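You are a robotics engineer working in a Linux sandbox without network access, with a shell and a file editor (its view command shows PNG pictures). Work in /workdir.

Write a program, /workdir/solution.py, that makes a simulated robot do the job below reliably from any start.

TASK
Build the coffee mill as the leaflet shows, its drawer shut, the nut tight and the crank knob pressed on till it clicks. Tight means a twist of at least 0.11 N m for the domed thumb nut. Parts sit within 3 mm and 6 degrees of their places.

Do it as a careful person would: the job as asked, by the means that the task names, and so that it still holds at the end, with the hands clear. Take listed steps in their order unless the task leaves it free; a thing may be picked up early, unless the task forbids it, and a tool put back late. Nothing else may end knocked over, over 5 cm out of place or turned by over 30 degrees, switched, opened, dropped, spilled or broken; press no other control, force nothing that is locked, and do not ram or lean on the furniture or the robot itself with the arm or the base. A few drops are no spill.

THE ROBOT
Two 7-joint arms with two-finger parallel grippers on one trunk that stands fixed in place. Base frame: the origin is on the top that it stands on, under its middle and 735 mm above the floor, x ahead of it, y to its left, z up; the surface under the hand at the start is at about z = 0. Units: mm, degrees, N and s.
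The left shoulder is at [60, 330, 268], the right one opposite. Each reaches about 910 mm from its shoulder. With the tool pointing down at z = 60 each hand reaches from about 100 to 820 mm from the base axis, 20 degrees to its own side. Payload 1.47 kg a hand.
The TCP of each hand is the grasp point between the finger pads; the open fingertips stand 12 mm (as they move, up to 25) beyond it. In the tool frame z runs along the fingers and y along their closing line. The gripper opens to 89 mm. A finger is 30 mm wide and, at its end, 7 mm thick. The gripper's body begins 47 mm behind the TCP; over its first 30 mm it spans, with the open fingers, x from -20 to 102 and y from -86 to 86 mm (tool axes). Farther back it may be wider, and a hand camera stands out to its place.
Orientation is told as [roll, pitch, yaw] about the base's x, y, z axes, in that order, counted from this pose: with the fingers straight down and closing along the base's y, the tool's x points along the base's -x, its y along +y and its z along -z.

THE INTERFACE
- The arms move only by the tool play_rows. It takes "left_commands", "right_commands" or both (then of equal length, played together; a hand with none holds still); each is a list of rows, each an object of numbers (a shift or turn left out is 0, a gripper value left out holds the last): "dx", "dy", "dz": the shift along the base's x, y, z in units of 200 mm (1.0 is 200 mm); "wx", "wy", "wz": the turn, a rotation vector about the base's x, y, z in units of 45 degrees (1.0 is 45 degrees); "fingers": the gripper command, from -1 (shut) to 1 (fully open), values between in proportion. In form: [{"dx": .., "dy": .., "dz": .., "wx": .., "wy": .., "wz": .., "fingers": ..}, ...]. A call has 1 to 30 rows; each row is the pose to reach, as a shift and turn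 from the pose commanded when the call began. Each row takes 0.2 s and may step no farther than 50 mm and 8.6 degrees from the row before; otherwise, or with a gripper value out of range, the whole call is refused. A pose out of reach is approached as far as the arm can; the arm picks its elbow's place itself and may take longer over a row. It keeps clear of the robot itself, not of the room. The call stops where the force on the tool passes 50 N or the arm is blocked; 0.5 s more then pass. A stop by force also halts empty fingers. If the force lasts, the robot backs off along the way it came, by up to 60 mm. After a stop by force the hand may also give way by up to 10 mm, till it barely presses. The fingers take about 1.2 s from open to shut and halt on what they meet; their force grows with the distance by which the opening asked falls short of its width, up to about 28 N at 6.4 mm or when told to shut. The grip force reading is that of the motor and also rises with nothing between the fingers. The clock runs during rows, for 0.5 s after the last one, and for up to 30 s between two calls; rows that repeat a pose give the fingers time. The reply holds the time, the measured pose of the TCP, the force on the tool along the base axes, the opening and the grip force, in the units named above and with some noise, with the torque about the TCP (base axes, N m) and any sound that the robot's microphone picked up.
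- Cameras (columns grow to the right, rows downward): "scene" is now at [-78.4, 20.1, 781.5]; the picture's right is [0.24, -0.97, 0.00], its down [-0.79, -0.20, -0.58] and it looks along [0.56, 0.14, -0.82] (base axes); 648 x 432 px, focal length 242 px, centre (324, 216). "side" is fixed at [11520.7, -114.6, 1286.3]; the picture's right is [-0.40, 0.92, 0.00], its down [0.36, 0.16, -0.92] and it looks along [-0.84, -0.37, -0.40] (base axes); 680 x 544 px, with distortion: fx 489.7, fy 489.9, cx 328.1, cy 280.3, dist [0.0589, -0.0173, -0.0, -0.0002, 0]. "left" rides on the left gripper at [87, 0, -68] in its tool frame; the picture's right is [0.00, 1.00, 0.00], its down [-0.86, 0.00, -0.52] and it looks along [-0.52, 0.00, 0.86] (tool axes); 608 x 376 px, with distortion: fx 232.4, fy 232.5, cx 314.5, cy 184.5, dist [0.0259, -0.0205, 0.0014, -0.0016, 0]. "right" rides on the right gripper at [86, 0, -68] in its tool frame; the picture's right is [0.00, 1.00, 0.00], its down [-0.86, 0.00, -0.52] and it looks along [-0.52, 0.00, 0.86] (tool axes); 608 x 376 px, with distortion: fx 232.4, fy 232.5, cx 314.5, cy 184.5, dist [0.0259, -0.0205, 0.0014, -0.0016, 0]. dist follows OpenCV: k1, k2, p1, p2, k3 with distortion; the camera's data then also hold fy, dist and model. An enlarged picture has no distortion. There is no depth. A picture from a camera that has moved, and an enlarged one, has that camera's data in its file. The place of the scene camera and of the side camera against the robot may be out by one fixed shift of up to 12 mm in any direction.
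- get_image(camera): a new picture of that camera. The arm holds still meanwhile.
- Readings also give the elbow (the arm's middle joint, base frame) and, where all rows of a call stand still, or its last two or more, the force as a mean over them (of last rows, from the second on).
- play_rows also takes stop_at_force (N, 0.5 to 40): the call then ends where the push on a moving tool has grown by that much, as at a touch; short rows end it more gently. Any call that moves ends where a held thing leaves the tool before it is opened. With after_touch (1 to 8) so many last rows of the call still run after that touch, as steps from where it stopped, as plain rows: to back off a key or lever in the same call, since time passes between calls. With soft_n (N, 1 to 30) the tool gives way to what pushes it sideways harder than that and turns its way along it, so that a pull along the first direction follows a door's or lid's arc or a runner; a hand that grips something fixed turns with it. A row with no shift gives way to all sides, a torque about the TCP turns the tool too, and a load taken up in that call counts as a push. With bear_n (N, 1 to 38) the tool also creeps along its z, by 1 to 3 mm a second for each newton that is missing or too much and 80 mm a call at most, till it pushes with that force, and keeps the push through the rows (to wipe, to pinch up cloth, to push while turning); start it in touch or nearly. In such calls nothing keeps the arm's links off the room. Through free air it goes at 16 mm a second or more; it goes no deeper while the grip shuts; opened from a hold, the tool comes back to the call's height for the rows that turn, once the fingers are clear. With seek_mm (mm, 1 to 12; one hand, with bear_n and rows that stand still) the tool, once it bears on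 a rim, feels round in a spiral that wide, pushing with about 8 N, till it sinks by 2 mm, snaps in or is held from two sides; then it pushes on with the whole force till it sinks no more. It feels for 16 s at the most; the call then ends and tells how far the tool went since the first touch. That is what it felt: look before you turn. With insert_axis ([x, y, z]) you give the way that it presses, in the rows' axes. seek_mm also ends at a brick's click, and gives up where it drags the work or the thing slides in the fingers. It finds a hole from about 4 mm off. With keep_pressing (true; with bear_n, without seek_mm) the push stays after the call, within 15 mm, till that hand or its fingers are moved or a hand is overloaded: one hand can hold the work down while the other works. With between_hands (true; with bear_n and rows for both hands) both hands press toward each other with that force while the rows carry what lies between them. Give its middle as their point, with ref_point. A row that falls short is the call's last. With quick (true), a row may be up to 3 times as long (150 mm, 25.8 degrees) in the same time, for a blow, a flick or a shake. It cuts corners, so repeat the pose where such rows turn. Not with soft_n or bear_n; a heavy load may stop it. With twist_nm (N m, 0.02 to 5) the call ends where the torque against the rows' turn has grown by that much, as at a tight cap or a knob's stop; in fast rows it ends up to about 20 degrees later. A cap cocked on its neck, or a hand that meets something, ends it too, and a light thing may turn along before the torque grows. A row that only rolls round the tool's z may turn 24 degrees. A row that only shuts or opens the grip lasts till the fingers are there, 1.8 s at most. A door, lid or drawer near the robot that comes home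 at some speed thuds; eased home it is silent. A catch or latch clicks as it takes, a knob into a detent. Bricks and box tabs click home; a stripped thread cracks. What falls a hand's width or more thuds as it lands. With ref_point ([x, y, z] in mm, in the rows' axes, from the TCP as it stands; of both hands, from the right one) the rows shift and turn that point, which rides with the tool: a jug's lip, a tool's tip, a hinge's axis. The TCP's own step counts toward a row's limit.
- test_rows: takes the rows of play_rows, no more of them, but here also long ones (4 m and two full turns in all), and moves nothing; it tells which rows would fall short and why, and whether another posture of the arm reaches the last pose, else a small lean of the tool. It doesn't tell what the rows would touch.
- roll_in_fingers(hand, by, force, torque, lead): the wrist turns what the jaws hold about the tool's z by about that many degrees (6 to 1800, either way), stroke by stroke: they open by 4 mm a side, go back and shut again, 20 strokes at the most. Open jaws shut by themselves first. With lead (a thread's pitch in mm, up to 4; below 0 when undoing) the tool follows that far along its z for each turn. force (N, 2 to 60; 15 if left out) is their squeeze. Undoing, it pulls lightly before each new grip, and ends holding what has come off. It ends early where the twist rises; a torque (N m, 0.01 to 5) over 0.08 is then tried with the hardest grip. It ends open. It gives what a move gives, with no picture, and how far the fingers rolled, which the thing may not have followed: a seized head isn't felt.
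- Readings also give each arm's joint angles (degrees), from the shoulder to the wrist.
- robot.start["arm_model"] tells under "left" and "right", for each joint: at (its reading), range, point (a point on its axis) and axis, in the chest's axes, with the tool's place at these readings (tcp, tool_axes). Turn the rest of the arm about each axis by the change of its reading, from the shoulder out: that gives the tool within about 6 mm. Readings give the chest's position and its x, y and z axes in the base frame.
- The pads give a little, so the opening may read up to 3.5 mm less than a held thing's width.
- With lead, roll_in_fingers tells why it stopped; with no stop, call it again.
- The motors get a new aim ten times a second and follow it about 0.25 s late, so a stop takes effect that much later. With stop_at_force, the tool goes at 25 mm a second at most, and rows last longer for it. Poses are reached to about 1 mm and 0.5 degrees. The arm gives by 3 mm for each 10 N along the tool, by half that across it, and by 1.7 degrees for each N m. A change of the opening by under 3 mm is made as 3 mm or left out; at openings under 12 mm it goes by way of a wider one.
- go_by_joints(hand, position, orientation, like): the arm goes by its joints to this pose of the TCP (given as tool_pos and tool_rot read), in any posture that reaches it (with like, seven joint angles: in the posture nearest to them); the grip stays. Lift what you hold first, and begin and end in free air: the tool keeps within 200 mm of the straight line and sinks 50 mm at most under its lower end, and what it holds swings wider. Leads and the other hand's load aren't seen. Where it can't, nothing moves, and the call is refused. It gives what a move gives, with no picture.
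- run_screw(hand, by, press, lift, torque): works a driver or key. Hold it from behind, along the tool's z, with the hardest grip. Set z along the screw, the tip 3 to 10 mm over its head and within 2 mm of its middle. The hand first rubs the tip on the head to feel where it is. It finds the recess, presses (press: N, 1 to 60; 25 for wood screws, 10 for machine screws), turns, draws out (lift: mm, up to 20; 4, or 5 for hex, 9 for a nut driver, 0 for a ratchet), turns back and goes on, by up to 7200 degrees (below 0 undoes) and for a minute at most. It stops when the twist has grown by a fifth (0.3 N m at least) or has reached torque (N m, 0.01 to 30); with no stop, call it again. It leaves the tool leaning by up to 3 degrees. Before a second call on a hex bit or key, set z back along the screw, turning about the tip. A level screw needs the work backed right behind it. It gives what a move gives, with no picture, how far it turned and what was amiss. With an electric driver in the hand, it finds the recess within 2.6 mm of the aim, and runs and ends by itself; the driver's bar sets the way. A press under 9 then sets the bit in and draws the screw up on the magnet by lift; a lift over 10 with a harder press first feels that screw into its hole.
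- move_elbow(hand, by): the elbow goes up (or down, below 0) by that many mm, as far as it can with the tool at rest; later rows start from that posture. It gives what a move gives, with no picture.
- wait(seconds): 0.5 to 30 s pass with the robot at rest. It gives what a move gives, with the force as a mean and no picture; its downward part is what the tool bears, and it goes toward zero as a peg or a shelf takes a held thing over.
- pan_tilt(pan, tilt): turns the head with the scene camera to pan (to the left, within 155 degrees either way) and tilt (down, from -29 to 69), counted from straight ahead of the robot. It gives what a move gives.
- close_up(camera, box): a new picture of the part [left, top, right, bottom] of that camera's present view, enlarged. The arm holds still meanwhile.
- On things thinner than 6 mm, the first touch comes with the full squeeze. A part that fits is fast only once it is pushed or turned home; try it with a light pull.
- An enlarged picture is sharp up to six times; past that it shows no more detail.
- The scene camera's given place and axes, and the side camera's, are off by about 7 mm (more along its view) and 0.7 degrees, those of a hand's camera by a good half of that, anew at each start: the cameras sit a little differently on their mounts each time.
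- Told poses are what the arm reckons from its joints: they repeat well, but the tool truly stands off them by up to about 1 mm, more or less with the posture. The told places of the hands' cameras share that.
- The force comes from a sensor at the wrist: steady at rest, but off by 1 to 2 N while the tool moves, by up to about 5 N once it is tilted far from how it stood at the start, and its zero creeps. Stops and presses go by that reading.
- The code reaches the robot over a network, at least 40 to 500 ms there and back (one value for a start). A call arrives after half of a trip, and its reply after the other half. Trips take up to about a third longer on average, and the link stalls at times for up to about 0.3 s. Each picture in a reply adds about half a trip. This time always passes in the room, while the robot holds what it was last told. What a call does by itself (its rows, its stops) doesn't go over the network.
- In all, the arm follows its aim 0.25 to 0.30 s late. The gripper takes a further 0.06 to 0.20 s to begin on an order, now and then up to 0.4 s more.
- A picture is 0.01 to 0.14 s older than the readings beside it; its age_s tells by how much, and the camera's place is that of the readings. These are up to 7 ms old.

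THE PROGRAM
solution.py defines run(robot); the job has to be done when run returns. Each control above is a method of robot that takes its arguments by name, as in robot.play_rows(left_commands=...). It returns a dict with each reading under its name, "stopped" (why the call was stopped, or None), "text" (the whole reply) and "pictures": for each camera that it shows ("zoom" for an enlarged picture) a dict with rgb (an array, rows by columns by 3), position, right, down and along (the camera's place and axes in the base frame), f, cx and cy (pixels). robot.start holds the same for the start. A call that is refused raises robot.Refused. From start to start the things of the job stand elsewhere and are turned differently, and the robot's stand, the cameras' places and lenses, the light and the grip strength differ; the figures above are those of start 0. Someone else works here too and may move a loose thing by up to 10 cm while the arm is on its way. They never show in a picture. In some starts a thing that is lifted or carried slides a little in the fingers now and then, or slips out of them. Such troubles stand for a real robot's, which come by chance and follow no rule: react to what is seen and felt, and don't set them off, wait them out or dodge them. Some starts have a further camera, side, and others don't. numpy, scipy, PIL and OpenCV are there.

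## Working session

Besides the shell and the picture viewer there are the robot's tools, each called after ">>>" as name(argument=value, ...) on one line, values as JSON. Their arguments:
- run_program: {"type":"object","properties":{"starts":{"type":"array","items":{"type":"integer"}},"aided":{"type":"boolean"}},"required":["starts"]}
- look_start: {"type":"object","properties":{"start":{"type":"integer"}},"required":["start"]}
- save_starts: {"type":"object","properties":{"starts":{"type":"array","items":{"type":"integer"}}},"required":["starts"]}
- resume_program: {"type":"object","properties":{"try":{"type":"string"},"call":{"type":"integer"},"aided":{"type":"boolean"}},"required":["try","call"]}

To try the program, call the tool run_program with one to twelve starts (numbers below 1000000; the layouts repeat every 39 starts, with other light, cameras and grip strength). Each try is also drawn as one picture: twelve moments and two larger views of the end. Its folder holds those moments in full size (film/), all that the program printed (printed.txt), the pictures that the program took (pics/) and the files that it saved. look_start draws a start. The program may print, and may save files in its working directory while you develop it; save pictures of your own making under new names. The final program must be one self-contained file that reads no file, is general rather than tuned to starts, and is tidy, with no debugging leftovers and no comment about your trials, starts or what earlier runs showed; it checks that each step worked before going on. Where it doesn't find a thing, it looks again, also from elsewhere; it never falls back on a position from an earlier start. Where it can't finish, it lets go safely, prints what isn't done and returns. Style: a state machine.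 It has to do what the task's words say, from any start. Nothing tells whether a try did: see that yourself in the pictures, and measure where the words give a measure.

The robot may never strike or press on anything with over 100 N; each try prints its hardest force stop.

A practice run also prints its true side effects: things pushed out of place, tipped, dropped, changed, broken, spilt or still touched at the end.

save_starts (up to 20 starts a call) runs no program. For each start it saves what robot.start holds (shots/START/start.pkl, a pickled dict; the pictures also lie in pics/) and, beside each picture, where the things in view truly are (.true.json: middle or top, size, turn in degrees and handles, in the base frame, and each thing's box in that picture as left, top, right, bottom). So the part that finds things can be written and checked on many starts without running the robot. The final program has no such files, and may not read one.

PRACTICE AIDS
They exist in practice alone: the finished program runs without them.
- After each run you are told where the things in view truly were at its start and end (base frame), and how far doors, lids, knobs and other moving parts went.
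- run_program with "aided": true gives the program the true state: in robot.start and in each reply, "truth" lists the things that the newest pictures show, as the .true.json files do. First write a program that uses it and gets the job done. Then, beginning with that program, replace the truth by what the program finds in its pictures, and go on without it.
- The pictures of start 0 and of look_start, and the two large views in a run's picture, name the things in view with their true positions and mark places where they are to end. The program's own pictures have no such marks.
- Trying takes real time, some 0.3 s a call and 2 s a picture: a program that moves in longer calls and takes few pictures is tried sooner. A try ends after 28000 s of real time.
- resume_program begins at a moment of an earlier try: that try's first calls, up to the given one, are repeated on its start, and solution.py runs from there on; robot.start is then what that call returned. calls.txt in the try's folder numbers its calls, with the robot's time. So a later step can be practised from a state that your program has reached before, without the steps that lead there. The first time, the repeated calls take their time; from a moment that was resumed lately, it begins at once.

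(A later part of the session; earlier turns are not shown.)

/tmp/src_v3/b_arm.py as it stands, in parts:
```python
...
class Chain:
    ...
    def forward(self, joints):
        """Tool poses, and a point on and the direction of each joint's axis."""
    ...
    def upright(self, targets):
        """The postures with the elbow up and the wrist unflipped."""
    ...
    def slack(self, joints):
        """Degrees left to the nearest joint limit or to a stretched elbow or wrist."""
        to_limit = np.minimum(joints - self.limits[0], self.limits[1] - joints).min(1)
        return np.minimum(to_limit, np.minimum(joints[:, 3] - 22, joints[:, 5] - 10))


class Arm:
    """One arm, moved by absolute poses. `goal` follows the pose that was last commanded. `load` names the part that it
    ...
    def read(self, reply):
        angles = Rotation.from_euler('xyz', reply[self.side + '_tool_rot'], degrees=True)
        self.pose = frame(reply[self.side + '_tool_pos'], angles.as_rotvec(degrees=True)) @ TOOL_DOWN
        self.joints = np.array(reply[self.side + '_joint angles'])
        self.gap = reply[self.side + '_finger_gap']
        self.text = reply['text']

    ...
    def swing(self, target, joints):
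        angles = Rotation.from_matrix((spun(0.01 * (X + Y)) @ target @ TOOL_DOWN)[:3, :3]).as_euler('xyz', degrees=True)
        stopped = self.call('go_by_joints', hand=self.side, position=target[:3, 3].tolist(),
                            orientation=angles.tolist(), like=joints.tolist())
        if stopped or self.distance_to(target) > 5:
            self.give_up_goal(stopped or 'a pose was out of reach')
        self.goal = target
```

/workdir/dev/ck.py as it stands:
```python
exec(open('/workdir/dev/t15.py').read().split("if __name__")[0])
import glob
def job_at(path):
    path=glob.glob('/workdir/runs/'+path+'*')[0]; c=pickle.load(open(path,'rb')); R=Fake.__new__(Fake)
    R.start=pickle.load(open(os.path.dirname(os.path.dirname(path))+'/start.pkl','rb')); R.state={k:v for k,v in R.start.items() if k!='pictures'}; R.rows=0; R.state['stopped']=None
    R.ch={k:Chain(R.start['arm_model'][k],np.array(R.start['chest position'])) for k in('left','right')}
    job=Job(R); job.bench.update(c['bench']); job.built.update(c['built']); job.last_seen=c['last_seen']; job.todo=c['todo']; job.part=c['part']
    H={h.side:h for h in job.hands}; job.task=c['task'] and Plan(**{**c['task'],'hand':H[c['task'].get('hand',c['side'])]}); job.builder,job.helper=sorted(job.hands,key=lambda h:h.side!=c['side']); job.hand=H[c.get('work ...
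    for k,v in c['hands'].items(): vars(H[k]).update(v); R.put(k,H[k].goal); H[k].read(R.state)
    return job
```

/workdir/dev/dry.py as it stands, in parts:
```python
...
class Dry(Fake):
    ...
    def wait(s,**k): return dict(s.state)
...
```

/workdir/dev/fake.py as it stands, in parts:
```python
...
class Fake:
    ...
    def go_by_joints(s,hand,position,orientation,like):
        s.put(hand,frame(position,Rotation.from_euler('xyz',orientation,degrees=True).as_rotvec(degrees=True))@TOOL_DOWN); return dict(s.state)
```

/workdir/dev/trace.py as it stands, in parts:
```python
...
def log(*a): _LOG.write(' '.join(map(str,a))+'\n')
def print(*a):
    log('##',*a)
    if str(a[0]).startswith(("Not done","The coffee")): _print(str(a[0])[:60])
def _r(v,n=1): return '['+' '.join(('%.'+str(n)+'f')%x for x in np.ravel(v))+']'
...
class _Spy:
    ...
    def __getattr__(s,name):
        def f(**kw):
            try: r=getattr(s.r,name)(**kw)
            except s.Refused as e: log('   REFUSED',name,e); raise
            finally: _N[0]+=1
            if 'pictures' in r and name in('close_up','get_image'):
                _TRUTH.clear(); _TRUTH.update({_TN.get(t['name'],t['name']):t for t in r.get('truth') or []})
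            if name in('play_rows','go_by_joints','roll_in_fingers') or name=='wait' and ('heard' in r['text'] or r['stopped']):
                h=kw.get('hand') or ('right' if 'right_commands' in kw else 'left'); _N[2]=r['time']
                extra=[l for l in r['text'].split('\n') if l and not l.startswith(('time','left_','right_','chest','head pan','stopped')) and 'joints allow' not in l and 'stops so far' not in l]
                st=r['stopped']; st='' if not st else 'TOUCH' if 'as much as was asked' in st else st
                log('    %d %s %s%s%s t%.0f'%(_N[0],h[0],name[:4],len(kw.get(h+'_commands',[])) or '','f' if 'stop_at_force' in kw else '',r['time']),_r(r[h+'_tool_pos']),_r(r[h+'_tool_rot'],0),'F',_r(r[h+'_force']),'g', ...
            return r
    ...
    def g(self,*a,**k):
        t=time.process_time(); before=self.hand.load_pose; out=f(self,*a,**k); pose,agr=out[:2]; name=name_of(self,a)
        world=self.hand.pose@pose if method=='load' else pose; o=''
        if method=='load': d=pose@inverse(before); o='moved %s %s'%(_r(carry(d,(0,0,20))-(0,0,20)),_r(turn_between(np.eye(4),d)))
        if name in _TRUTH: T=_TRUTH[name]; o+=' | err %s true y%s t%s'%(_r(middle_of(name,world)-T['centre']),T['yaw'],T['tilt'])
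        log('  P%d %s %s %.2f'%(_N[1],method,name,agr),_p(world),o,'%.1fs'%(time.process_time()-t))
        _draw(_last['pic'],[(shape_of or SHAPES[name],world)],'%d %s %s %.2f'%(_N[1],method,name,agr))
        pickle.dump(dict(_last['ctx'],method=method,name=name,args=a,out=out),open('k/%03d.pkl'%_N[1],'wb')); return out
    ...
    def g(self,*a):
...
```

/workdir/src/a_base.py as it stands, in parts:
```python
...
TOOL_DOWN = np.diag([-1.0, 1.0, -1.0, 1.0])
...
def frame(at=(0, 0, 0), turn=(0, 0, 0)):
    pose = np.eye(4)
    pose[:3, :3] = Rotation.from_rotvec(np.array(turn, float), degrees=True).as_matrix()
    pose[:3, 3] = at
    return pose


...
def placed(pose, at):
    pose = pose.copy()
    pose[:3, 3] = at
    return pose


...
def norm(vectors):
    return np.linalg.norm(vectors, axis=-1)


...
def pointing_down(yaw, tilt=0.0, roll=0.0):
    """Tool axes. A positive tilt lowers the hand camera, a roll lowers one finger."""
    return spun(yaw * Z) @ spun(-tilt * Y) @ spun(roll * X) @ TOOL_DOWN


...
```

```bash
cd /workdir && cat src/h_look.py
```

```text
# ---------------------------------------------------------------- the hand camera

VIEW_HEIGHT, VIEW_SIZE = 420.0, 460.0
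FLOORS = (BOARD_HEIGHT, 0.0, BOARD_HEIGHT + CASE_HEIGHT)
SEARCH_ORDER = ('hopper', 'lid', 'drawer', 'crank', 'setting ring', 'knob', 'ring burr', 'cone', 'nut')
LANDMARKS = {
    'case': np.array([(29 * x, 28 * y, CASE_HEIGHT + 1) for x, y, _ in square(2, 1) if 2 in (abs(x), abs(y))]),
    'spindle': grid((-4, 4), (-4, 4), (93, 100, 107)),
    'crank': grid((-4, 4), (-4, 4), (10, 17, 24)) + CRANK_ARM * X,
}


def middle_of(name, pose):
    return carry(pose, SHAPES[name].middle)


def ways_to_lie(name, attitudes):
    part = PARTS[name]
    most = max(24, 1.1 * part.shape.radius)
    counts = [int(most * (norm(attitude[:2, 2]) if part.is_round else 1)) + 1 for attitude in attitudes]
    return [spun(360 * i / count * Z) @ attitude for attitude, count in zip(attitudes, counts) for i in range(count)]


def nearby_turns(name, pose):
    """The pose, turned a little either way about the vertical, if that makes a difference."""
    part = PARTS[name]
    yaws = [0] if part.is_round and abs(pose[2, 2]) > 0.999 else np.arange(-4, 5) * min(5, 110 / part.shape.radius)
    return [turned_about(pose, middle_of(name, pose), yaw * Z) for yaw in yaws]


def floor_under(name, pose):
    lowest = carry(pose, SHAPES[name].corners)[:, 2].min()
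    return min(FLOORS, key=lambda floor: abs(floor - lowest))


def settled(name, pose):
    """The pose itself if the part lies in one of its attitudes; else the likest pose in which it does."""
    part = PARTS[name]
    turns, axes = np.array(ways_to_lie(name, part.attitudes)), slice(2 if part.is_round else 0, 3)
    turn = turns[norm((turns - pose)[:, :3, axes]).sum(1).argmin()]
    ups = [np.degrees(np.arccos(each[2, axes].clip(-1, 1))) for each in (turn, pose)]
    if norm(ups[0] - ups[1]) < 1:
        return pose
    return resting(part.shape, turn, middle_of(name, pose), floor_under(name, pose))


class Eye:
    """Finds and measures things with the camera on a hand."""

    def __init__(self, hand):
        self.hand, self.bench, self.mount = hand, hand.bench, CAMERA_IN_TOOL
        self.is_calibrated = False
        self.lens = hand.robot.start['pictures'][hand.side]

    def screens(self, but=()):
        hand = self.hand
        things = {**self.bench, **({hand.load: hand.pose @ hand.load_pose} if hand.load else {})}
        return [(gripper_screen(hand.gap), hand.pose)] + [
            (SHAPES[name], pose) for name, pose in things.items() if name not in (*GROUND, *but)]

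    def view(self, but=()):
        """A stand-in for the picture from where the hand is, which tells what would show in it."""
        return Picture(self.lens, self.hand.pose @ self.mount, self.screens(but))

    def shoot(self, point, size, but=()):
        """An enlarged picture, `size` high, round the point. All known things but the named ones may hide others."""
        self.hand.rest()
        pose, limits = self.hand.pose @ self.mount, np.array(self.lens['rgb'].shape[1::-1])
        local = carry(inverse(pose), point)
        half = np.clip(self.lens['f'] * size / 2 / max(local[2], 1) / limits[1], 1 / 12, 1 / 2) * limits
        pixel = self.lens['f'] * local[:2] / max(local[2], 1) + (self.lens['cx'], self.lens['cy'])
        centre = np.clip(pixel, half, limits - half)
        box = np.r_[np.floor(centre - half), np.ceil(centre + half)].clip(0, np.tile(limits, 2))
        reply = self.hand.robot.close_up(camera=self.hand.side, box=box.astype(int).tolist())
        return Picture(reply['pictures']['zoom'], pose, self.screens(but))

    def calibrate(self):
        """Finds how the camera sits on the hand, from the fingertips in its picture; tells whether that was clear."""
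        self.hand.grip(42)
        picture = self.shoot(carry(self.hand.pose, (finger_reach(42) - 10) * Z), 60)
        picture.pose, picture.screens = CAMERA_IN_TOOL, []
        shifts = square(11, 1.2, 18) @ CAMERA_IN_TOOL[:3, :3].T
        tips = Shape(*fingertips(self.hand.gap))
        pose, agreement = seek(picture, tips, [np.eye(4)], shifts, (5, 5, 5, 0.4, 0.4, 0.4), CAMERA_IN_TOOL)
        if agreement > 0.6:
            self.mount, self.is_calibrated = inverse(pose) @ CAMERA_IN_TOOL, True
        return self.is_calibrated

    def board(self, point):
        """The board's pose, from the corner of its rim near this point, and its agreement."""
        poses = [self.bench['board'] @ spin for spin in over(Z, *range(-3, 4))]
        picture = self.overview(point, but=['rim'])
        return seek(picture, SHAPES['rim'], poses, square(60, 2), (5, 5, 0.1, 0.01, 0.01, 1))

    def sees_case(self):
        """Whether enough of the case's top is in view to measure it."""
        return self.view(['case']).shows(carry(self.bench['case'], LANDMARKS['case'])).mean() > 0.45

    def case(self, reach, turn):
        """The case's pose, sought this far and this many degrees from where it was, and its agreement."""
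        pose = self.bench['case']
        picture = self.shoot(carry(pose, CASE_HEIGHT * Z), 150 + 2 * reach, ['case'])
        poses = [pose @ spun(yaw * Z) for yaw in np.arange(-turn, turn + 1, 2)]
        pose, agreement = seek(picture, CASE_TOP, poses, square(reach, 1.2), (3, 3, 1.5, 0.05, 0.05, 3))
        return resting(SHAPES['case'], spun(heading(pose[:3, 0]) * Z), middle_of('case', pose), BOARD_HEIGHT), agreement

    def spindle(self, pose, reach):
        """The pose of the standing spindle, which leans a little and may be turned any way, and its agreement."""
        top = pose @ frame(SPINDLE_TIP - 12 * Z)
        picture = self.shoot(top[:3, 3], 36 + 2 * reach, ['spindle'])
        poses = [pose @ spun(yaw * Z) for yaw in range(0, 90, 15)]
        return seek(picture, SHAPES['spindle'], poses, square(reach, 0.5), (2, 2, 0.05, 1, 1, 10), top)

    def crank(self, pose, turn, may_sag):
        """The crank's pose on the spindle, sought this many degrees either way, and its agreement."""
        picture = self.shoot(carry(pose, (40, 0, 8)), 110 + turn, ['crank'])
        sags, tilt = (PARTS['crank'].seat.sags[::2], 1.5) if may_sag else ([np.eye(4)], 0.02)
        poses = [pose @ spun(yaw * Z) @ sag for yaw in np.arange(-turn, turn + 1, 1.5) for sag in sags]
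        return seek(picture, SHAPES['crank'], poses, square(7, 1), (3, 3, 0.05, tilt, tilt, 3), pose)

    def load(self):
        """The pose of the held part in the tool frame, and its agreement. It may droop, or have slid down."""
        hand, part = self.hand, PARTS[self.hand.load]
        pose, pads = hand.pose @ hand.load_pose, carry(hand.pose, (finger_reach(hand.gap) - 5) * Z)
        picture = self.shoot(middle_of(hand.load, pose) - 6 * Z, 2 * part.shape.radius + 26, [hand.load])
        across, ray = hand.pose[:3, 1], unit(pads - picture.pose[:3, 3])
        about = placed(hand.pose @ spun(np.degrees(np.arcsin(ray @ hand.pose[:3, 0])) * Y), pads)
        droops, found = (0, -4, 4, -9, 9, -15, 15), []
        for slides, turns, along, play, droop, doubt in (([0], [0], about[:3, 0], part.play, part.droop, 0),
                                                         ([0], droops, about[:3, 0], 2, 3, 0.12 - part.droop / 25),
                                                         (range(4, 40, 6), droops, Z, 2, 3, 0.12)):
            poses = [turned_about(shifted(pose, -slide * Z), pads, turn * across) for slide in slides for turn in turns]
            shifts = grid(play * np.linspace(-1.5, 1.5, 13), (-0.6, 0, 0.6)) @ [along, across]
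            spread = play, 0.5, 0.02, part.wobble, droop, part.wobble
            fitted, agreement = seek(picture, part.shape, poses, shifts, spread, about)
            found.append((inverse(hand.pose) @ fitted, agreement - doubt))
        return max(found, key=lambda entry: entry[1])

    def seated(self, name, home):
        """The pose of a part on its way into this home, and its agreement."""
        seat, shape = PARTS[name].seat, SHAPES[name]
        middle = middle_of(name, home @ frame(55 * seat.is_level * seat.back))
        picture = self.shoot(middle, 2 * shape.radius + 40, [name])
        across = square(2, 1)[:, [0, 2, 1] if seat.is_level else [0, 1, 2]]
        shifts = (across[:, None] + np.arange(-1, seat.entry + 3)[:, None] * seat.back).reshape(-1, 3)
        yaws = range(-12, 13, 2) if name == 'crank' else [0]
        poses = [home @ spun(yaw * Z) @ sag for yaw in yaws for sag in seat.sags]
        return seek(picture, shape, poses, shifts @ home[:3, :3].T, (1.5, 1.5, 1.5, 2, 2, 2))

    def loose(self, name, pose, reach):
        """The pose of a part that lies about there, and its agreement. It counts as flat unless it clearly leans."""
        part, flat = PARTS[name], settled(name, pose)
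        picture = self.shoot(middle_of(name, pose), 2 * (part.shape.radius + reach) + 6, [name])
        if part.is_mirror:
            return seek_mirror(picture, part.shape, flat, reach)
        found = [seek(picture, part.shape, nearby_turns(name, start), square(reach, 1), LYING)
                 for start in ([flat] if flat is pose else [flat, pose])]
        leaning = fit(part.shape, found[-1][0], picture, LEANING, reaches=(4, 3, 2, 1.5, 1, 0.6, 0.4))
        doubt = 0.1 if self.can_rest(name, leaning, 5) else 0.25
        return max(found[0], (leaning, picture.agreement(part.shape, leaning) - doubt), key=lambda entry: entry[1])

    def can_rest(self, name, pose, slack):
        """Whether the part, in this pose, is outside of all things, and either lies flat or leans on one."""
        points = carry(pose, np.vstack([SHAPES[name].corners, SHAPES[name].skin]))
        room = self.bench.room(points, 0.0, self.bench.keys() - {name, *GROUND})
        is_outside = min(room, self.bench.room(points, 0.0, GROUND)) > -slack
        return is_outside and (room < slack or settled(name, pose) is pose)

    def shortlist(self, name, found, count):
        """The first few of these matches in which the part can rest, and which lie apart from each other."""
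        chosen, mark = [], SHAPES[name].skin[0]
        for match, pose in found[:400]:
            is_new = all(norm(carry(pose, mark) - carry(other, mark)) > 12 for _, other in chosen)
            if len(chosen) < count and is_new and self.can_rest(name, pose, 10):
                chosen.append((match, pose))
        return chosen

    def overview(self, point, direction=-Z, but=()):
        self.hand.face(point, VIEW_HEIGHT, direction)
        return self.shoot(point, VIEW_SIZE, but)

    def candidates(self, picture, name, attitudes, board_only=False):
        """Where the part may lie in this picture, the likeliest first."""
        part, board, found = PARTS[name], self.bench['board'], []
        spots = grid(np.arange(-600, 600, 3), np.arange(-500, 400, 3), [0])
        on_board = box_distance(spots[:, :2], BOARD_HALF) < 10
        case_top = carry(self.bench['case'], square(57, 3) + CASE_HEIGHT * Z)
        areas = carry(board, spots[on_board]), carry(board, spots[~on_board]), case_top
        for places, floor in zip(areas, FLOORS[:1] if board_only else FLOORS):
            places = places[picture.contains(picture.project(places)), :2]
            if len(places):
                found += self.shortlist(name, search(picture, part, ways_to_lie(name, attitudes), places, floor), 3)
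        return sorted(found, key=lambda entry: -entry[0])

    def survey(self, pictures):
        """Enters the parts that the pictures show, the plain ones first. Gives the likeliest place of each."""
        places = {}
        for least, names in ((0.56, SEARCH_ORDER[:-1]), (0.47, SEARCH_ORDER)):
            for name in (name for name in names if name not in self.bench):
                score, pose = self.best_in(pictures, name)
                places[name] = middle_of(name, pose)
                if score > least:
                    self.bench[name] = pose
                    for picture in pictures:
                        picture.screens.append((SHAPES[name], pose))
        return places

    def best_in(self, pictures, name):
        """The score and the pose of the best match for a part that lies as usual."""
        part, scored = PARTS[name], [(0.0, self.bench['case'])]
        found = [(match, pose, picture) for picture in pictures
                 for match, pose in self.candidates(picture, name, part.attitudes[:1], True)]
        for match, pose, picture in sorted(found, key=lambda entry: -entry[0])[:4]:
            pose = pose if part.is_mirror else fit(part.shape, pose, picture, LYING, reaches=(2, 1.5, 1))
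            scored.append((match * (picture.agreement(part.shape, pose) + 0.3 * part.is_mirror), pose))
        return max(scored, key=lambda entry: entry[0])

    def likeliest(self, name, candidates):
        """The candidate that explains most edges and lies free of other things, and its agreement."""
        shape, best, most = SHAPES[name], (None, 0.0), 0.0
        for pose, agreement in (self.loose(name, pose, 5) for match, pose in candidates if match > 0.36):
            _, runs = self.view([name]).outline(shape, pose)
            evidence = (agreement - 0.4) * norm(runs).sum()
            if evidence > most and self.bench.room(carry(pose, shape.skin), 0.0) > -7:
                best, most = (pose, agreement), evidence
        return best

    def find(self, name, point, direction, may_lean):
        """Looks round the point for a part in any attitude, then from close by. Gives its pose and agreement."""
        part, picture = PARTS[name], self.overview(point, direction)
        found = self.candidates(picture, name, part.attitudes[:1] if part.is_mirror else part.attitudes)[:4]
        if may_lean and not part.is_mirror:
            turns, places = ways_to_lie(name, part.leanings), (point + square(150, 3))[:, :2]
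            found += self.shortlist(name, search(picture, part, turns, places, BOARD_HEIGHT), 3)
        pose, agreement = self.likeliest(name, found)
        if agreement < 0.5:
            return None, 0.0
        middle, floor = middle_of(name, pose), floor_under(name, pose)
        if from_vertical(-direction) < 20:
            direction = unit((middle - self.hand.chain.shoulder) * (1, 1, 0)) - 2 * Z
        self.hand.face(middle, 170 + part.shape.radius, direction)
        picture, places = self.shoot(middle, 2 * part.shape.radius + 50), (middle + square(16, 2))[:, :2]
        groups = [([attitude], 1) for attitude in part.attitudes] + may_lean * [(part.leanings, 3)]
        found = [entry for group, count in groups for entry in self.shortlist(
            name, search(picture, part, ways_to_lie(name, group), places, floor, by_tone=False), count)]
        return self.likeliest(name, [(agreement, pose)] + found)

    def share_in_view(self, tools, name):
        """How much of a guide the camera sees past the hand and its load, from each tool pose."""
        hand, marks = self.hand, carry(self.bench[name], LANDMARKS[name])
        screens = (gripper_screen(hand.gap), np.eye(4)), (SHAPES[hand.load], hand.load_pose)
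        view = Picture(self.lens, self.mount, screens)
        return view.shows(carry(inverse(tools), marks).reshape(-1, 3)).reshape(len(tools), -1).mean(1)
```

```bash
cd /workdir && cat > /tmp/e.py <<'E'
s=open('/workdir/dev/trace.py').read()
s=s.replace("""'g',r[h+'_finger_gap'],st,*extra)""","""'g',r[h+'_finger_gap'],'J',_r(r[h+'_joint angles'],0),*(['like',_r(kw['like'],0)] if 'like' in kw else []),st,*extra)""")
open('/workdir/dev/trace.py','w').write(s)
E
python3 /tmp/e.py; cat > solution.py <<'E'
import numpy as np
def run(robot):
    r=robot.wait(seconds=0.5)
    print(r['text'])
    for like in ([0,-30,0,135,0,55,0],):
        r=robot.go_by_joints(hand='right',position=[464.7,-308.2,326],orientation=[0.01,20,180],like=like)
        print(r['text'])
E
```

```text
(no output)
```

>>> resume_program(try="054_start654", call=85)

```text
start 654: the program ran to its end; ended at 232 s after 2 calls; force stops 0; side effects: none; picture: runs/055_start654/film.png
truly, at the start (base frame, mm): grounds drawer middle [261.0, -223.0, 34.0], turned 173.0 degrees; mill spindle middle [385.0, -108.0, 73.0], turned 0.0 degrees; cone burr middle [252.0, -118.0, 22.0], turned -120.0 degrees; ring burr middle [257.0, -330.0, 24.0], turned -172.0 degrees; bean hopper middle [703.0, -148.0, 31.0], turned -44.0 degrees; copper hopper lid middle [879.0, -115.0, 21.0], turned -47.0 degrees; setting ring middle [676.0, -278.0, 13.0], turned -179.0 degrees; mill crank middle [624.0, -381.0, 22.0], turned -1.0 degrees; domed thumb nut middle [616.0, -265.0, 19.0], turned 60.0 degrees; wooden crank knob middle [593.0, -315.0, 21.0], turned -9.0 degrees; coffee mill leaflet middle [545.0, 63.0, 142.0], turned 0.0 degrees; inlaid mill case middle [545.0, -152.0,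 58.0], turned 0.0 degrees
truly, at the end (base frame, mm): grounds drawer middle [261.0, -223.0, 34.0], turned 173.0 degrees; mill spindle middle [385.0, -108.0, 73.0], turned 0.0 degrees; cone burr middle [252.0, -118.0, 22.0], turned -120.0 degrees; ring burr middle [257.0, -330.0, 24.0], turned -172.0 degrees; bean hopper middle [703.0, -148.0, 31.0], turned -44.0 degrees; copper hopper lid middle [879.0, -115.0, 21.0], turned -47.0 degrees; setting ring middle [676.0, -278.0, 13.0], turned -179.0 degrees; mill crank middle [624.0, -381.0, 22.0], turned -1.0 degrees; domed thumb nut middle [616.0, -265.0, 19.0], turned 60.0 degrees; wooden crank knob middle [593.0, -315.0, 21.0], turned -9.0 degrees; inlaid mill case middle [545.0, -152.0, 58.0], turned 0.0 degrees; coffee mill board middle [545.0, -108.0, 14.0], turned 0.0 degrees; coffee mill leaflet middle [545.0, 63.0, 142.0], turned 0.0 degrees
time: 228.0
left_tool_pos: [360.3, 439.9, 418.5]
left_tool_rot: [0.1, 0.1, -160.1]
left_force: [0.2, 0.5, 0.5]
left_mean force: [0.22, 0.51, 0.35]
left_moment: [-0.08, 0.03, 0.0]
left_finger_gap: 88.8
left_grasp_force: 0.1
left_joint angles: [-17.6, -27.6, -1.7, 111.6, -0.7, 95.9, 0.6]
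left_elbow: [-26.0, 304.0, 551.8]
right_tool_pos: [178.0, -329.8, 325.8]
right_tool_rot: [0.1, 20.0, -179.9]
right_force: [0.4, 0.0, -0.2]
right_mean force: [0.45, -0.12, -0.17]
right_moment: [0.01, 0.04, 0.02]
right_finger_gap: 42.0
right_grasp_force: 0.1
right_joint angles: [40.9, -60.7, -4.0, 143.2, 164.0, -81.8, -141.5]
right_elbow: [-111.1, -483.0, 456.9]
chest position: [0.1, -0.1, 268.1]
chest axes: [[1.0, 0.0, 0.0], [0.0, 1.0, 0.0], [0.0, 0.0, 1.0]]
head pan, tilt: [0.0, 52.9]
time: 232.2
left_tool_pos: [360.3, 439.9, 418.5]
left_tool_rot: [0.1, 0.1, -160.1]
left_force: [0.3, 0.5, 0.2]
left_moment: [-0.09, 0.03, 0.0]
left_finger_gap: 88.8
left_grasp_force: 0.1
left_joint angles: [-17.7, -27.6, -1.7, 111.6, -0.7, 95.9, 0.6]
left_elbow: [-26.0, 304.0, 551.8]
right_tool_pos: [464.0, -308.6, 326.2]
right_tool_rot: [0.0, 19.9, 179.9]
right_force: [0.4, 0.0, -0.1]
right_moment: [0.01, 0.04, 0.02]
right_finger_gap: 42.0
right_grasp_force: 0.1
right_joint angles: [0.3, -30.1, 2.7, 135.4, 0.5, 54.9, 2.8]
right_elbow: [-42.2, -327.8, 547.9]
chest position: [0.1, -0.1, 268.1]
chest axes: [[1.0, 0.0, 0.0], [0.0, 1.0, 0.0], [0.0, 0.0, 1.0]]
head pan, tilt: [0.0, 52.9]
```

```bash
cd /workdir && (cat src/a_base.py src/b_arm.py; cat <<'E'

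def run(robot):
    np.set_printoptions(suppress=True,precision=0,linewidth=200)
    for side,sg in (('right',-1),):
        a=Arm(robot,side)
        home=placed(pointing_down(180),(420,330*sg,400))
        rng=np.random.default_rng(1); n=0
        while n<60:
            p=placed(pointing_down(rng.uniform(0,360),rng.uniform(-30,30)),(rng.uniform(130,330),sg*rng.uniform(60,450),rng.uniform(200,400)))
            j,ok=a.chain.upright(p[None])
            if not ok[0] or a.chain.slack(j)[0]<4 or (j[0,1]>-50 and j[0,3]<160): continue
            n+=1
            try:
                a.swing(p,j[0]); d=np.abs(a.joints-j[0]).max()
                print(p[:3,3],j[0],'OK' if d<15 else a.joints, a.chain.forward(j)[1][0,4])
                if d>30: a.swing(home,a.chain.upright(home[None])[0][0])
            except Trouble as e: print(p[:3,3],j[0],str(e)[:100])
E
) > solution.py
```

```text
(no output)
```

>>> resume_program(try="054_start654", call=4)

```text
start 654: the program ran to its end; ended at 163 s after 60 calls; force stops 0; side effects: none; picture: runs/056_start654/film.png
truly, at the start (base frame, mm): grounds drawer middle [261.0, -223.0, 34.0], turned 173.0 degrees; mill spindle middle [385.0, -108.0, 73.0], turned 0.0 degrees; cone burr middle [252.0, -118.0, 22.0], turned -120.0 degrees; ring burr middle [257.0, -330.0, 24.0], turned -172.0 degrees; bean hopper middle [703.0, -148.0, 31.0], turned -44.0 degrees; copper hopper lid middle [879.0, -115.0, 21.0], turned -47.0 degrees; setting ring middle [676.0, -278.0, 13.0], turned -179.0 degrees; mill crank middle [624.0, -381.0, 22.0], turned -1.0 degrees; domed thumb nut middle [616.0, -265.0, 19.0], turned 60.0 degrees; wooden crank knob middle [593.0, -315.0, 21.0], turned -9.0 degrees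; coffee mill leaflet middle [545.0, 63.0, 142.0], turned 0.0 degrees; inlaid mill case middle [545.0, -152.0, 58.0], turned 0.0 degrees
truly, at the end (base frame, mm): grounds drawer middle [261.0, -223.0, 34.0], turned 173.0 degrees; mill spindle middle [385.0, -108.0, 73.0], turned 0.0 degrees; cone burr middle [252.0, -118.0, 22.0], turned -120.0 degrees; ring burr middle [257.0, -330.0, 24.0], turned -172.0 degrees; bean hopper middle [703.0, -148.0, 31.0], turned -44.0 degrees; copper hopper lid middle [879.0, -115.0, 21.0], turned -47.0 degrees; setting ring middle [676.0, -278.0, 13.0], turned -179.0 degrees; mill crank middle [624.0, -381.0, 22.0], turned -1.0 degrees; domed thumb nut middle [616.0, -265.0, 19.0], turned 60.0 degrees; wooden crank knob middle [593.0, -315.0, 21.0], turned -9.0 degrees; hose connector middle [-125.0, -238.0, 34.0], turned 0.0 degrees; pipe hub middle [-215.0, -108.0, 103.0], turned 0.0 degrees; inlaid mill case middle [545.0, -152.0, 58.0], turned 0.0 degrees; coffee mill board middle [545.0, -108.0, 14.0], turned 0.0 degrees; coffee mill leaflet middle [545.0, 63.0, 142.0], turned 0.0 degrees; valve cap middle [-185.0, -308.0, 19.0], turned 0.0 degrees
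_joints was refused: it found no way there; nothing moved
[ 198. -401.  284.] [-17. -66.   0. 153.  -6.  97. 115.] OK [ 145. -356.  533.]
[ 254. -106.  223.] [  55.  -57.    0.  169.  -15.   46. -146.] OK [ 133. -223.  418.]
[ 143. -436.  329.] [  4. -68.   0. 148. -26. 115. 117.] OK [ 130. -326.  562.]
[ 241. -255.  285.] [ 19. -60.   0. 151.   3.  88.  99.] OK [ 172. -292.  531.]
[ 155. -374.  366.] [  17.  -79.    0.  142.  -16.  114. -107.] OK [  52. -332.  599.]
[ 233. -178.  235.] [ 17. -61.   0. 163.  25.  76.  91.] OK [ 176. -295.  458.]
[ 255. -254.  207.] [ 25. -66.   0. 167.  -4.  72.  32.] OK [ 155. -285.  444.]
[ 218. -231.  326.] [ 13. -77.   0. 154.  15.  89. -45.] OK [ 102. -321.  539.]
[ 171. -198.  309.] [ 35. -62.   0. 148.  10.  97.  78.] OK [ 142. -273.  554.]
[ 323. -330.  367.] [ 12. -59.   0. 144. -14.  77.  39.] OK [ 168. -307.  572.]
[ 207. -445.  281.] [-33. -54.   0. 148.  -4.  93. -25.] OK [ 180. -409.  535.]
[ 223. -167.  257.] [ 26. -58.   0. 157.  19.  78.  95.] OK [ 178. -272.  489.]
[ 259. -169.  342.] [ 65. -53.   0. 144. -28.  86. -95.] OK [ 121. -201.  558.]
[ 213. -336.  262.] [ -8. -73.   0. 159.   3.  93. -73.] OK [ 132. -340.  507.]
[ 208. -268.  232.] [ 33. -91.   0. 170.  -7.  87.  28.] OK [  85. -314.  454.]
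[ 225. -372.  329.] [ -7. -64.   0. 145.  -5.  97.  73.] OK [ 146. -341.  573.]
[ 161. -355.  263.] [-72. -78.   0. 160.  20. 114.  54.] go_by_joints was refused: it found no way there; nothing moved
[ 188. -436.  253.] [ -47.  -64.    0.  157.    5.   91. -127.] OK [ 131. -407.  503.]
[ 150. -207.  291.] [ 90. -62.   0. 152. -20. 104. -58.] OK [  59. -224.  533.]
[ 163. -181.  306.] [ 12. -76.   0. 157.  29.  97. -85.] OK [ 113. -319.  519.]
[ 171. -279.  356.] [-10. -58.   0. 138.  16. 117.  44.] OK [ 161. -349.  604.]
[ 164. -352.  217.] [ 129. -110.    0.  168.  -19.  146.  143.] go_by_joints was refused: it found no way there; nothing moved
[ 158. -225.  307.] [ 23. -54.   0. 144.  13. 108.  36.] OK [ 186. -276.  559.]
[ 230. -221.  337.] [ 27. -52.   0. 138.   5.  97.  50.] OK [ 186. -266.  588.]
[ 273. -323.  344.] [  20.  -73.    0.  152.  -16.   83. -137.] OK [ 113. -311.  546.]
[ 165. -381.  260.] [ -15. -101.    0.  166.   -5.  101. -164.] go_by_joints was refused: it found no way there; nothing moved
[ 173. -128.  214.] [ 63. -61.   0. 165.  -2.  68.  15.] OK [ 115. -224.  447.]
[ 148. -385.  304.] [  0. -59.   0. 147. -13. 115. 150.] go_by_joints was refused: it found no way there; nothing moved
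```

```bash
cd /workdir && grep -v OK runs/056_start654/printed.txt; grep -c OK runs/056_start654/printed.txt; grep OK runs/056_start654/printed.txt | tr -d '[]' | sort -k5 -n | head -12; grep -h "go_b" runs/052*/log.txt | awk '{print $5,$6,$7,$8,$9,$10,$2}' | tr -d '[]' > /tmp/gob.txt; cat > /tmp/q.py <<'E'
exec(open('/workdir/dev/ck.py').read())
job=job_at('054_start654/c/0084_LOCATE')
H={h.side[0]:h for h in job.hands}
def P(pos,rot): return frame(pos,Rotation.from_euler('xyz',rot,degrees=True).as_rotvec(degrees=True))@TOOL_DOWN
import re
out=[]
for f in sorted(glob.glob('/workdir/runs/0[345]*/log.txt')):
    L=[l for l in open(f) if re.match(r'\s+\d+ [lr] (go_b|play)',l)]
    for s in 'lr':
        rows=[(l,[[float(x) for x in g.split()] for g in re.findall(r'\[([^\]]*)\]',l)[:2]]) for l in L if l.split()[1]==s]
        if not rows: continue
        J,ok=H[s].chain.upright(np.array([P(*r) for l,r in rows]))
        W=H[s].chain.forward(J)[1][:,4]-H[s].chain.shoulder
        for (l,r),j,w,o in zip(rows,J,W,ok):
            if o and (j[1]<-62 or norm(w[:2])<70): out.append((f.split('/')[3],l.split()[0],l.split()[2],r[0],j.round(),w.round()))
print(len(out))
seen=set()
for o in out:
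    k=(o[0],int(o[1])//15)
    if k not in seen: seen.add(k); print(*o)
E
python3 /tmp/q.py | head -60
```

```text
[ 168. -373.  238.] [ 12. -76.   0. 163. -14. 103. -56.] go_by_joints was refused: it found no way there; nothing moved
[ 189. -390.  225.] [-23. -69.   0. 163.  -1.  92. 169.] go_by_joints was refused: it found no way there; nothing moved
[ 229. -439.  257.] [-64. -84.   0. 169.  26.  83. -66.] go_by_joints was refused: it found no way there; nothing moved
[ 203. -357.  205.] [   2.  -83.    0.  171.   -7.   90. -108.] go_by_joints was refused: it found no way there; nothing moved
[ 188. -365.  250.] [ -4. -78.   0. 162.  -6.  97. -88.] go_by_joints was refused: it found no way there; nothing moved
[ 167. -323.  314.] [ -93.  -86.    0.  152.   27.  130. -118.] go_by_joints was refused: it found no way there; nothing moved
[ 161. -259.  229.] [ -63. -109.    0.  170.   31.  129.   78.] go_by_joints was refused: it found no way there; nothing moved
[ 150. -349.  330.] [ 27. -78.   0. 147. -13. 115. 107.] go_by_joints was refused: it found no way there; nothing moved
[ 216. -327.  231.] [-51. -96.   0. 172.  29. 101. -83.] go_by_joints was refused: it found no way there; nothing moved
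[ 161. -355.  263.] [-72. -78.   0. 160.  20. 114.  54.] go_by_joints was refused: it found no way there; nothing moved
[ 164. -352.  217.] [ 129. -110.    0.  168.  -19.  146.  143.] go_by_joints was refused: it found no way there; nothing moved
[ 165. -381.  260.] [ -15. -101.    0.  166.   -5.  101. -164.] go_by_joints was refused: it found no way there; nothing moved
[ 148. -385.  304.] [  0. -59.   0. 147. -13. 115. 150.] go_by_joints was refused: it found no way there; nothing moved
47
 208. -268.  232.  33. -91.   0. 170.  -7.  87.  28. OK   85. -314.  454.
 163. -206.  263.   74.  -90.    0.  166.  -15.   91. -130. OK   66. -309.  479.
 238. -362.  306. -49. -81.   0. 159.  27.  95. 107. OK   85. -359.  514.
 255. -363.  323. -22. -80.   0. 157.  11.  83. -28. OK   93. -344.  523.
 155. -374.  366.   17.  -79.    0.  142.  -16.  114. -107. OK   52. -332.  599.
 149. -294.  252.  28. -77.   0. 159.  -2. 106. 165. OK  108. -304.  507.
 172. -413.  203.  -41.  -77.    0.  169.    3.   90. -131. OK  115. -378.  453.
 218. -231.  326.  13. -77.   0. 154.  15.  89. -45. OK  102. -321.  539.
 163. -181.  306.  12. -76.   0. 157.  29.  97. -85. OK  113. -319.  519.
 196. -367.  261.  -11.  -75.    0.  159.   -2.   96. -103. OK  121. -342.  507.
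 213. -336.  262.  -8. -73.   0. 159.   3.  93. -73. OK  132. -340.  507.
 273. -323.  344.   20.  -73.    0.  152.  -16.   83. -137. OK  113. -311.  546.
402
030_start0 19 go_b [232.6, 268.0, 335.2] [ 11. -79.   0. 153.   6.  87. -18.] [ 29.  -6. 274.]
030_start1 19 go_b [233.4, 269.5, 335.0] [ 11. -79.   0. 153.   7.  87. -19.] [ 29.  -6. 274.]
030_start2 13 go_b [214.9, -299.3, 334.5] [  7. -86.   0. 154.   3.  92.  -8.] [  2.   0. 273.]
030_start5 13 go_b [221.2, -267.4, 334.4] [ 13. -82.   0. 154.   6.  89. -16.] [ 18.   4. 273.]
031_start0 19 go_b [231.4, 268.0, 334.9] [ 12. -80.   0. 154.   6.  87. -18.] [ 28.  -6. 274.]
031_start0 73 go_b [232.0, 268.3, 334.5] [ 11. -80.   0. 154.   6.  87. -18.] [ 28.  -6. 274.]
031_start1 19 go_b [233.3, 268.7, 335.4] [ 11. -79.   0. 153.   6.  87. -18.] [ 29.  -6. 274.]
031_start1 319 go_b [233.4, 269.3, 335.0] [ 11. -79.   0. 153.   7.  87. -19.] [ 29.  -6. 274.]
031_start2 13 go_b [214.8, -299.7, 334.6] [  7. -86.   0. 154.   3.  92.  -8.] [  2.   0. 273.]
031_start5 13 go_b [221.9, -268.2, 334.7] [ 13. -82.   0. 154.   6.  89. -17.] [ 19.   4. 274.]
032_start0 19 go_b [232.6, 267.9, 334.9] [ 12. -79.   0. 153.   6.  87. -18.] [ 29.  -6. 274.]
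032_start0 350 go_b [232.3, 268.1, 334.7] [ 11. -80.   0. 154.   6.  87. -18.] [ 29.  -6. 274.]
032_start0 380 go_b [186.7, 115.8, 335.0] [ 59. -65.   0. 151.   0.  74.  -1.] [ 48. -80. 273.]
032_start0 432 go_b [231.7, 267.5, 334.8] [ 12. -80.   0. 154.   6.  87. -17.] [ 28.  -6. 274.]
032_start0 460 go_b [186.7, 116.6, 335.2] [ 59. -65.   0. 151.   0.  74.  -1.] [ 47. -79. 273.]
032_start0 469 go_b [134.9, 362.9, 344.3] [-36. -87.   0. 147.   4. 111. -19.] [-28. -21. 307.]
032_start0 512 go_b [231.9, 267.0, 334.9] [ 12. -80.   0. 154.   6.  87. -17.] [ 28.  -6. 274.]
032_start0 540 go_b [186.6, 116.2, 335.1] [ 59. -65.   0. 151.   0.  74.  -1.] [ 47. -79. 273.]
032_start0 592 go_b [232.7, 268.1, 334.8] [ 11. -79.   0. 154.   6.  87. -18.] [ 29.  -6. 274.]
032_start0 620 go_b [186.7, 116.5, 335.3] [ 59. -65.   0. 151.   0.  74.  -1.] [ 47. -79. 273.]
032_start0 631 go_b [135.3, 362.5, 343.8] [-35. -87.   0. 147.   4. 111. -18.] [-29. -20. 306.]
032_start0 674 go_b [232.1, 268.0, 335.1] [ 12. -80.   0. 153.   6.  87. -18.] [ 28.  -6. 274.]
032_start0 702 go_b [186.0, 116.7, 335.1] [ 59. -65.   0. 151.   0.  74.  -1.] [ 47. -79. 273.]
032_start0 711 go_b [135.4, 362.9, 344.1] [-35. -87.   0. 147.   4. 111. -19.] [-28. -20. 306.]
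032_start0 754 go_b [232.2, 267.4, 335.2] [ 12. -79.   0. 153.   6.  87. -17.] [ 29.  -6. 274.]
032_start0 789 go_b [186.6, 117.3, 335.0] [ 59. -65.   0. 151.   0.  74.  -1.] [ 47. -78. 273.]
032_start0 798 go_b [135.0, 362.8, 343.5] [-36. -88.   0. 147.   4. 111. -19.] [-28. -20. 306.]
032_start0 841 go_b [231.8, 267.8, 334.5] [ 12. -80.   0. 154.   6.  87. -18.] [ 28.  -6. 273.]
032_start0 869 go_b [186.1, 116.2, 334.5] [ 59. -65.   0. 151.   0.  74.  -1.] [ 47. -79. 272.]
032_start0 876 go_b [135.2, 363.0, 344.0] [-36. -87.   0. 147.   4. 111. -19.] [-28. -20. 306.]
032_start1 19 go_b [232.9, 269.2, 334.8] [ 11. -79.   0. 153.   6.  87. -18.] [ 29.  -6. 274.]
032_start1 372 go_b [262.3, 362.1, 325.8] [-15. -76.   0. 155.   5.  82. -15.] [ 49.  13. 264.]
032_start1 384 go_b [233.8, 268.7, 334.9] [ 11. -79.   0. 153.   6.  87. -18.] [ 30.  -6. 274.]
032_start1 421 go_b [136.5, 363.8, 344.1] [-35. -87.   0. 147.   4. 111. -19.] [-27. -19. 306.]
032_start1 435 go_b [186.7, 118.0, 335.4] [ 59. -65.   0. 151.   0.  74.  -1.] [ 47. -78. 273.]
032_start1 460 go_b [262.3, 364.2, 326.2] [-16. -76.   0. 155.   5.  82. -16.] [ 49.  14. 265.]
032_start1 472 go_b [233.5, 268.9, 335.2] [ 11. -79.   0. 153.   6.  87. -18.] [ 30.  -6. 274.]
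032_start1 509 go_b [136.9, 364.2, 343.7] [-36. -87.   0. 147.   4. 111. -19.] [-27. -19. 306.]
032_start1 523 go_b [186.6, 117.9, 334.8] [ 59. -65.   0. 151.   0.  74.  -1.] [ 47. -78. 273.]
032_start2 13 go_b [215.0, -300.1, 334.6] [  6. -86.   0. 154.   3.  92.  -8.] [  2.   0. 273.]
032_start2 589 go_b [215.2, -299.1, 334.8] [  7. -85.   0. 154.   3.  92.  -7.] [  3.   0. 273.]
032_start2 619 go_b [177.0, -167.6, 335.3] [ 50. -76.   0. 153.   3.  83.  -9.] [ 29.  35. 274.]
032_start2 669 go_b [215.4, -299.4, 334.9] [  7. -85.   0. 154.   3.  92.  -8.] [  3.   0. 273.]
032_start2 697 go_b [176.6, -167.2, 335.3] [ 51. -76.   0. 153.   3.  83.  -9.] [ 29.  35. 273.]
032_start2 743 go_b [215.3, -299.6, 334.7] [  7. -85.   0. 154.   3.  92.  -8.] [  3.   0. 273.]
032_start2 771 go_b [177.4, -167.8, 335.0] [ 50. -76.   0. 153.   3.  83. -10.] [ 29.  35. 273.]
032_start2 780 go_b [131.1, -404.1, 344.0] [-47. -84.   0. 147.   0. 107.  -2.] [-10.  11. 306.]
032_start2 813 go_b [215.3, -300.0, 335.4] [  6. -85.   0. 154.   3.  92.  -8.] [  3.   0. 274.]
032_start2 843 go_b [176.7, -167.7, 334.2] [ 50. -76.   0. 153.   3.  83.  -9.] [ 28.  34. 272.]
032_start2 883 go_b [215.3, -299.4, 334.9] [  7. -85.   0. 154.   3.  92.  -8.] [  3.   0. 273.]
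032_start2 911 go_b [176.6, -167.3, 334.9] [ 51. -76.   0. 153.   3.  83.  -9.] [ 29.  35. 273.]
032_start2 918 go_b [131.5, -403.7, 343.8] [-47. -84.   0. 147.   0. 107.  -2.] [-10.  11. 306.]
032_start2 957 go_b [214.8, -299.2, 335.1] [  7. -85.   0. 154.   3.  92.  -8.] [  2.   0. 273.]
032_start2 985 go_b [176.9, -167.6, 335.1] [ 50. -76.   0. 153.   3.  83.  -9.] [ 29.  35. 273.]
032_start2 992 go_b [132.0, -404.2, 343.7] [-47. -84.   0. 147.   0. 107.  -2.] [-10.  11. 305.]
032_start5 13 go_b [221.5, -267.4, 334.9] [ 13. -82.   0. 154.   6.  89. -16.] [ 18.   4. 274.]
033_start0 19 go_b [232.2, 267.7, 334.7] [ 12. -80.   0. 154.   6.  87. -18.] [ 28.  -6. 274.]
033_start0 294 go_b [178.9, 332.6, 325.9] [-41. -92.   0. 154.  17. 106. -50.] [-22. -20. 273.]
033_start1 19 go_b [233.4, 269.0, 335.3] [ 11. -79.   0. 153.   6.  87. -18.] [ 29.  -6. 274.]Traceback (most recent call last):
  File "/tmp/q.py", line 20, in <module>
    if k not in seen: seen.add(k); print(*o)
                                   ~~~~~^^^^
BrokenPipeError: [Errno 32] Broken pipe
```

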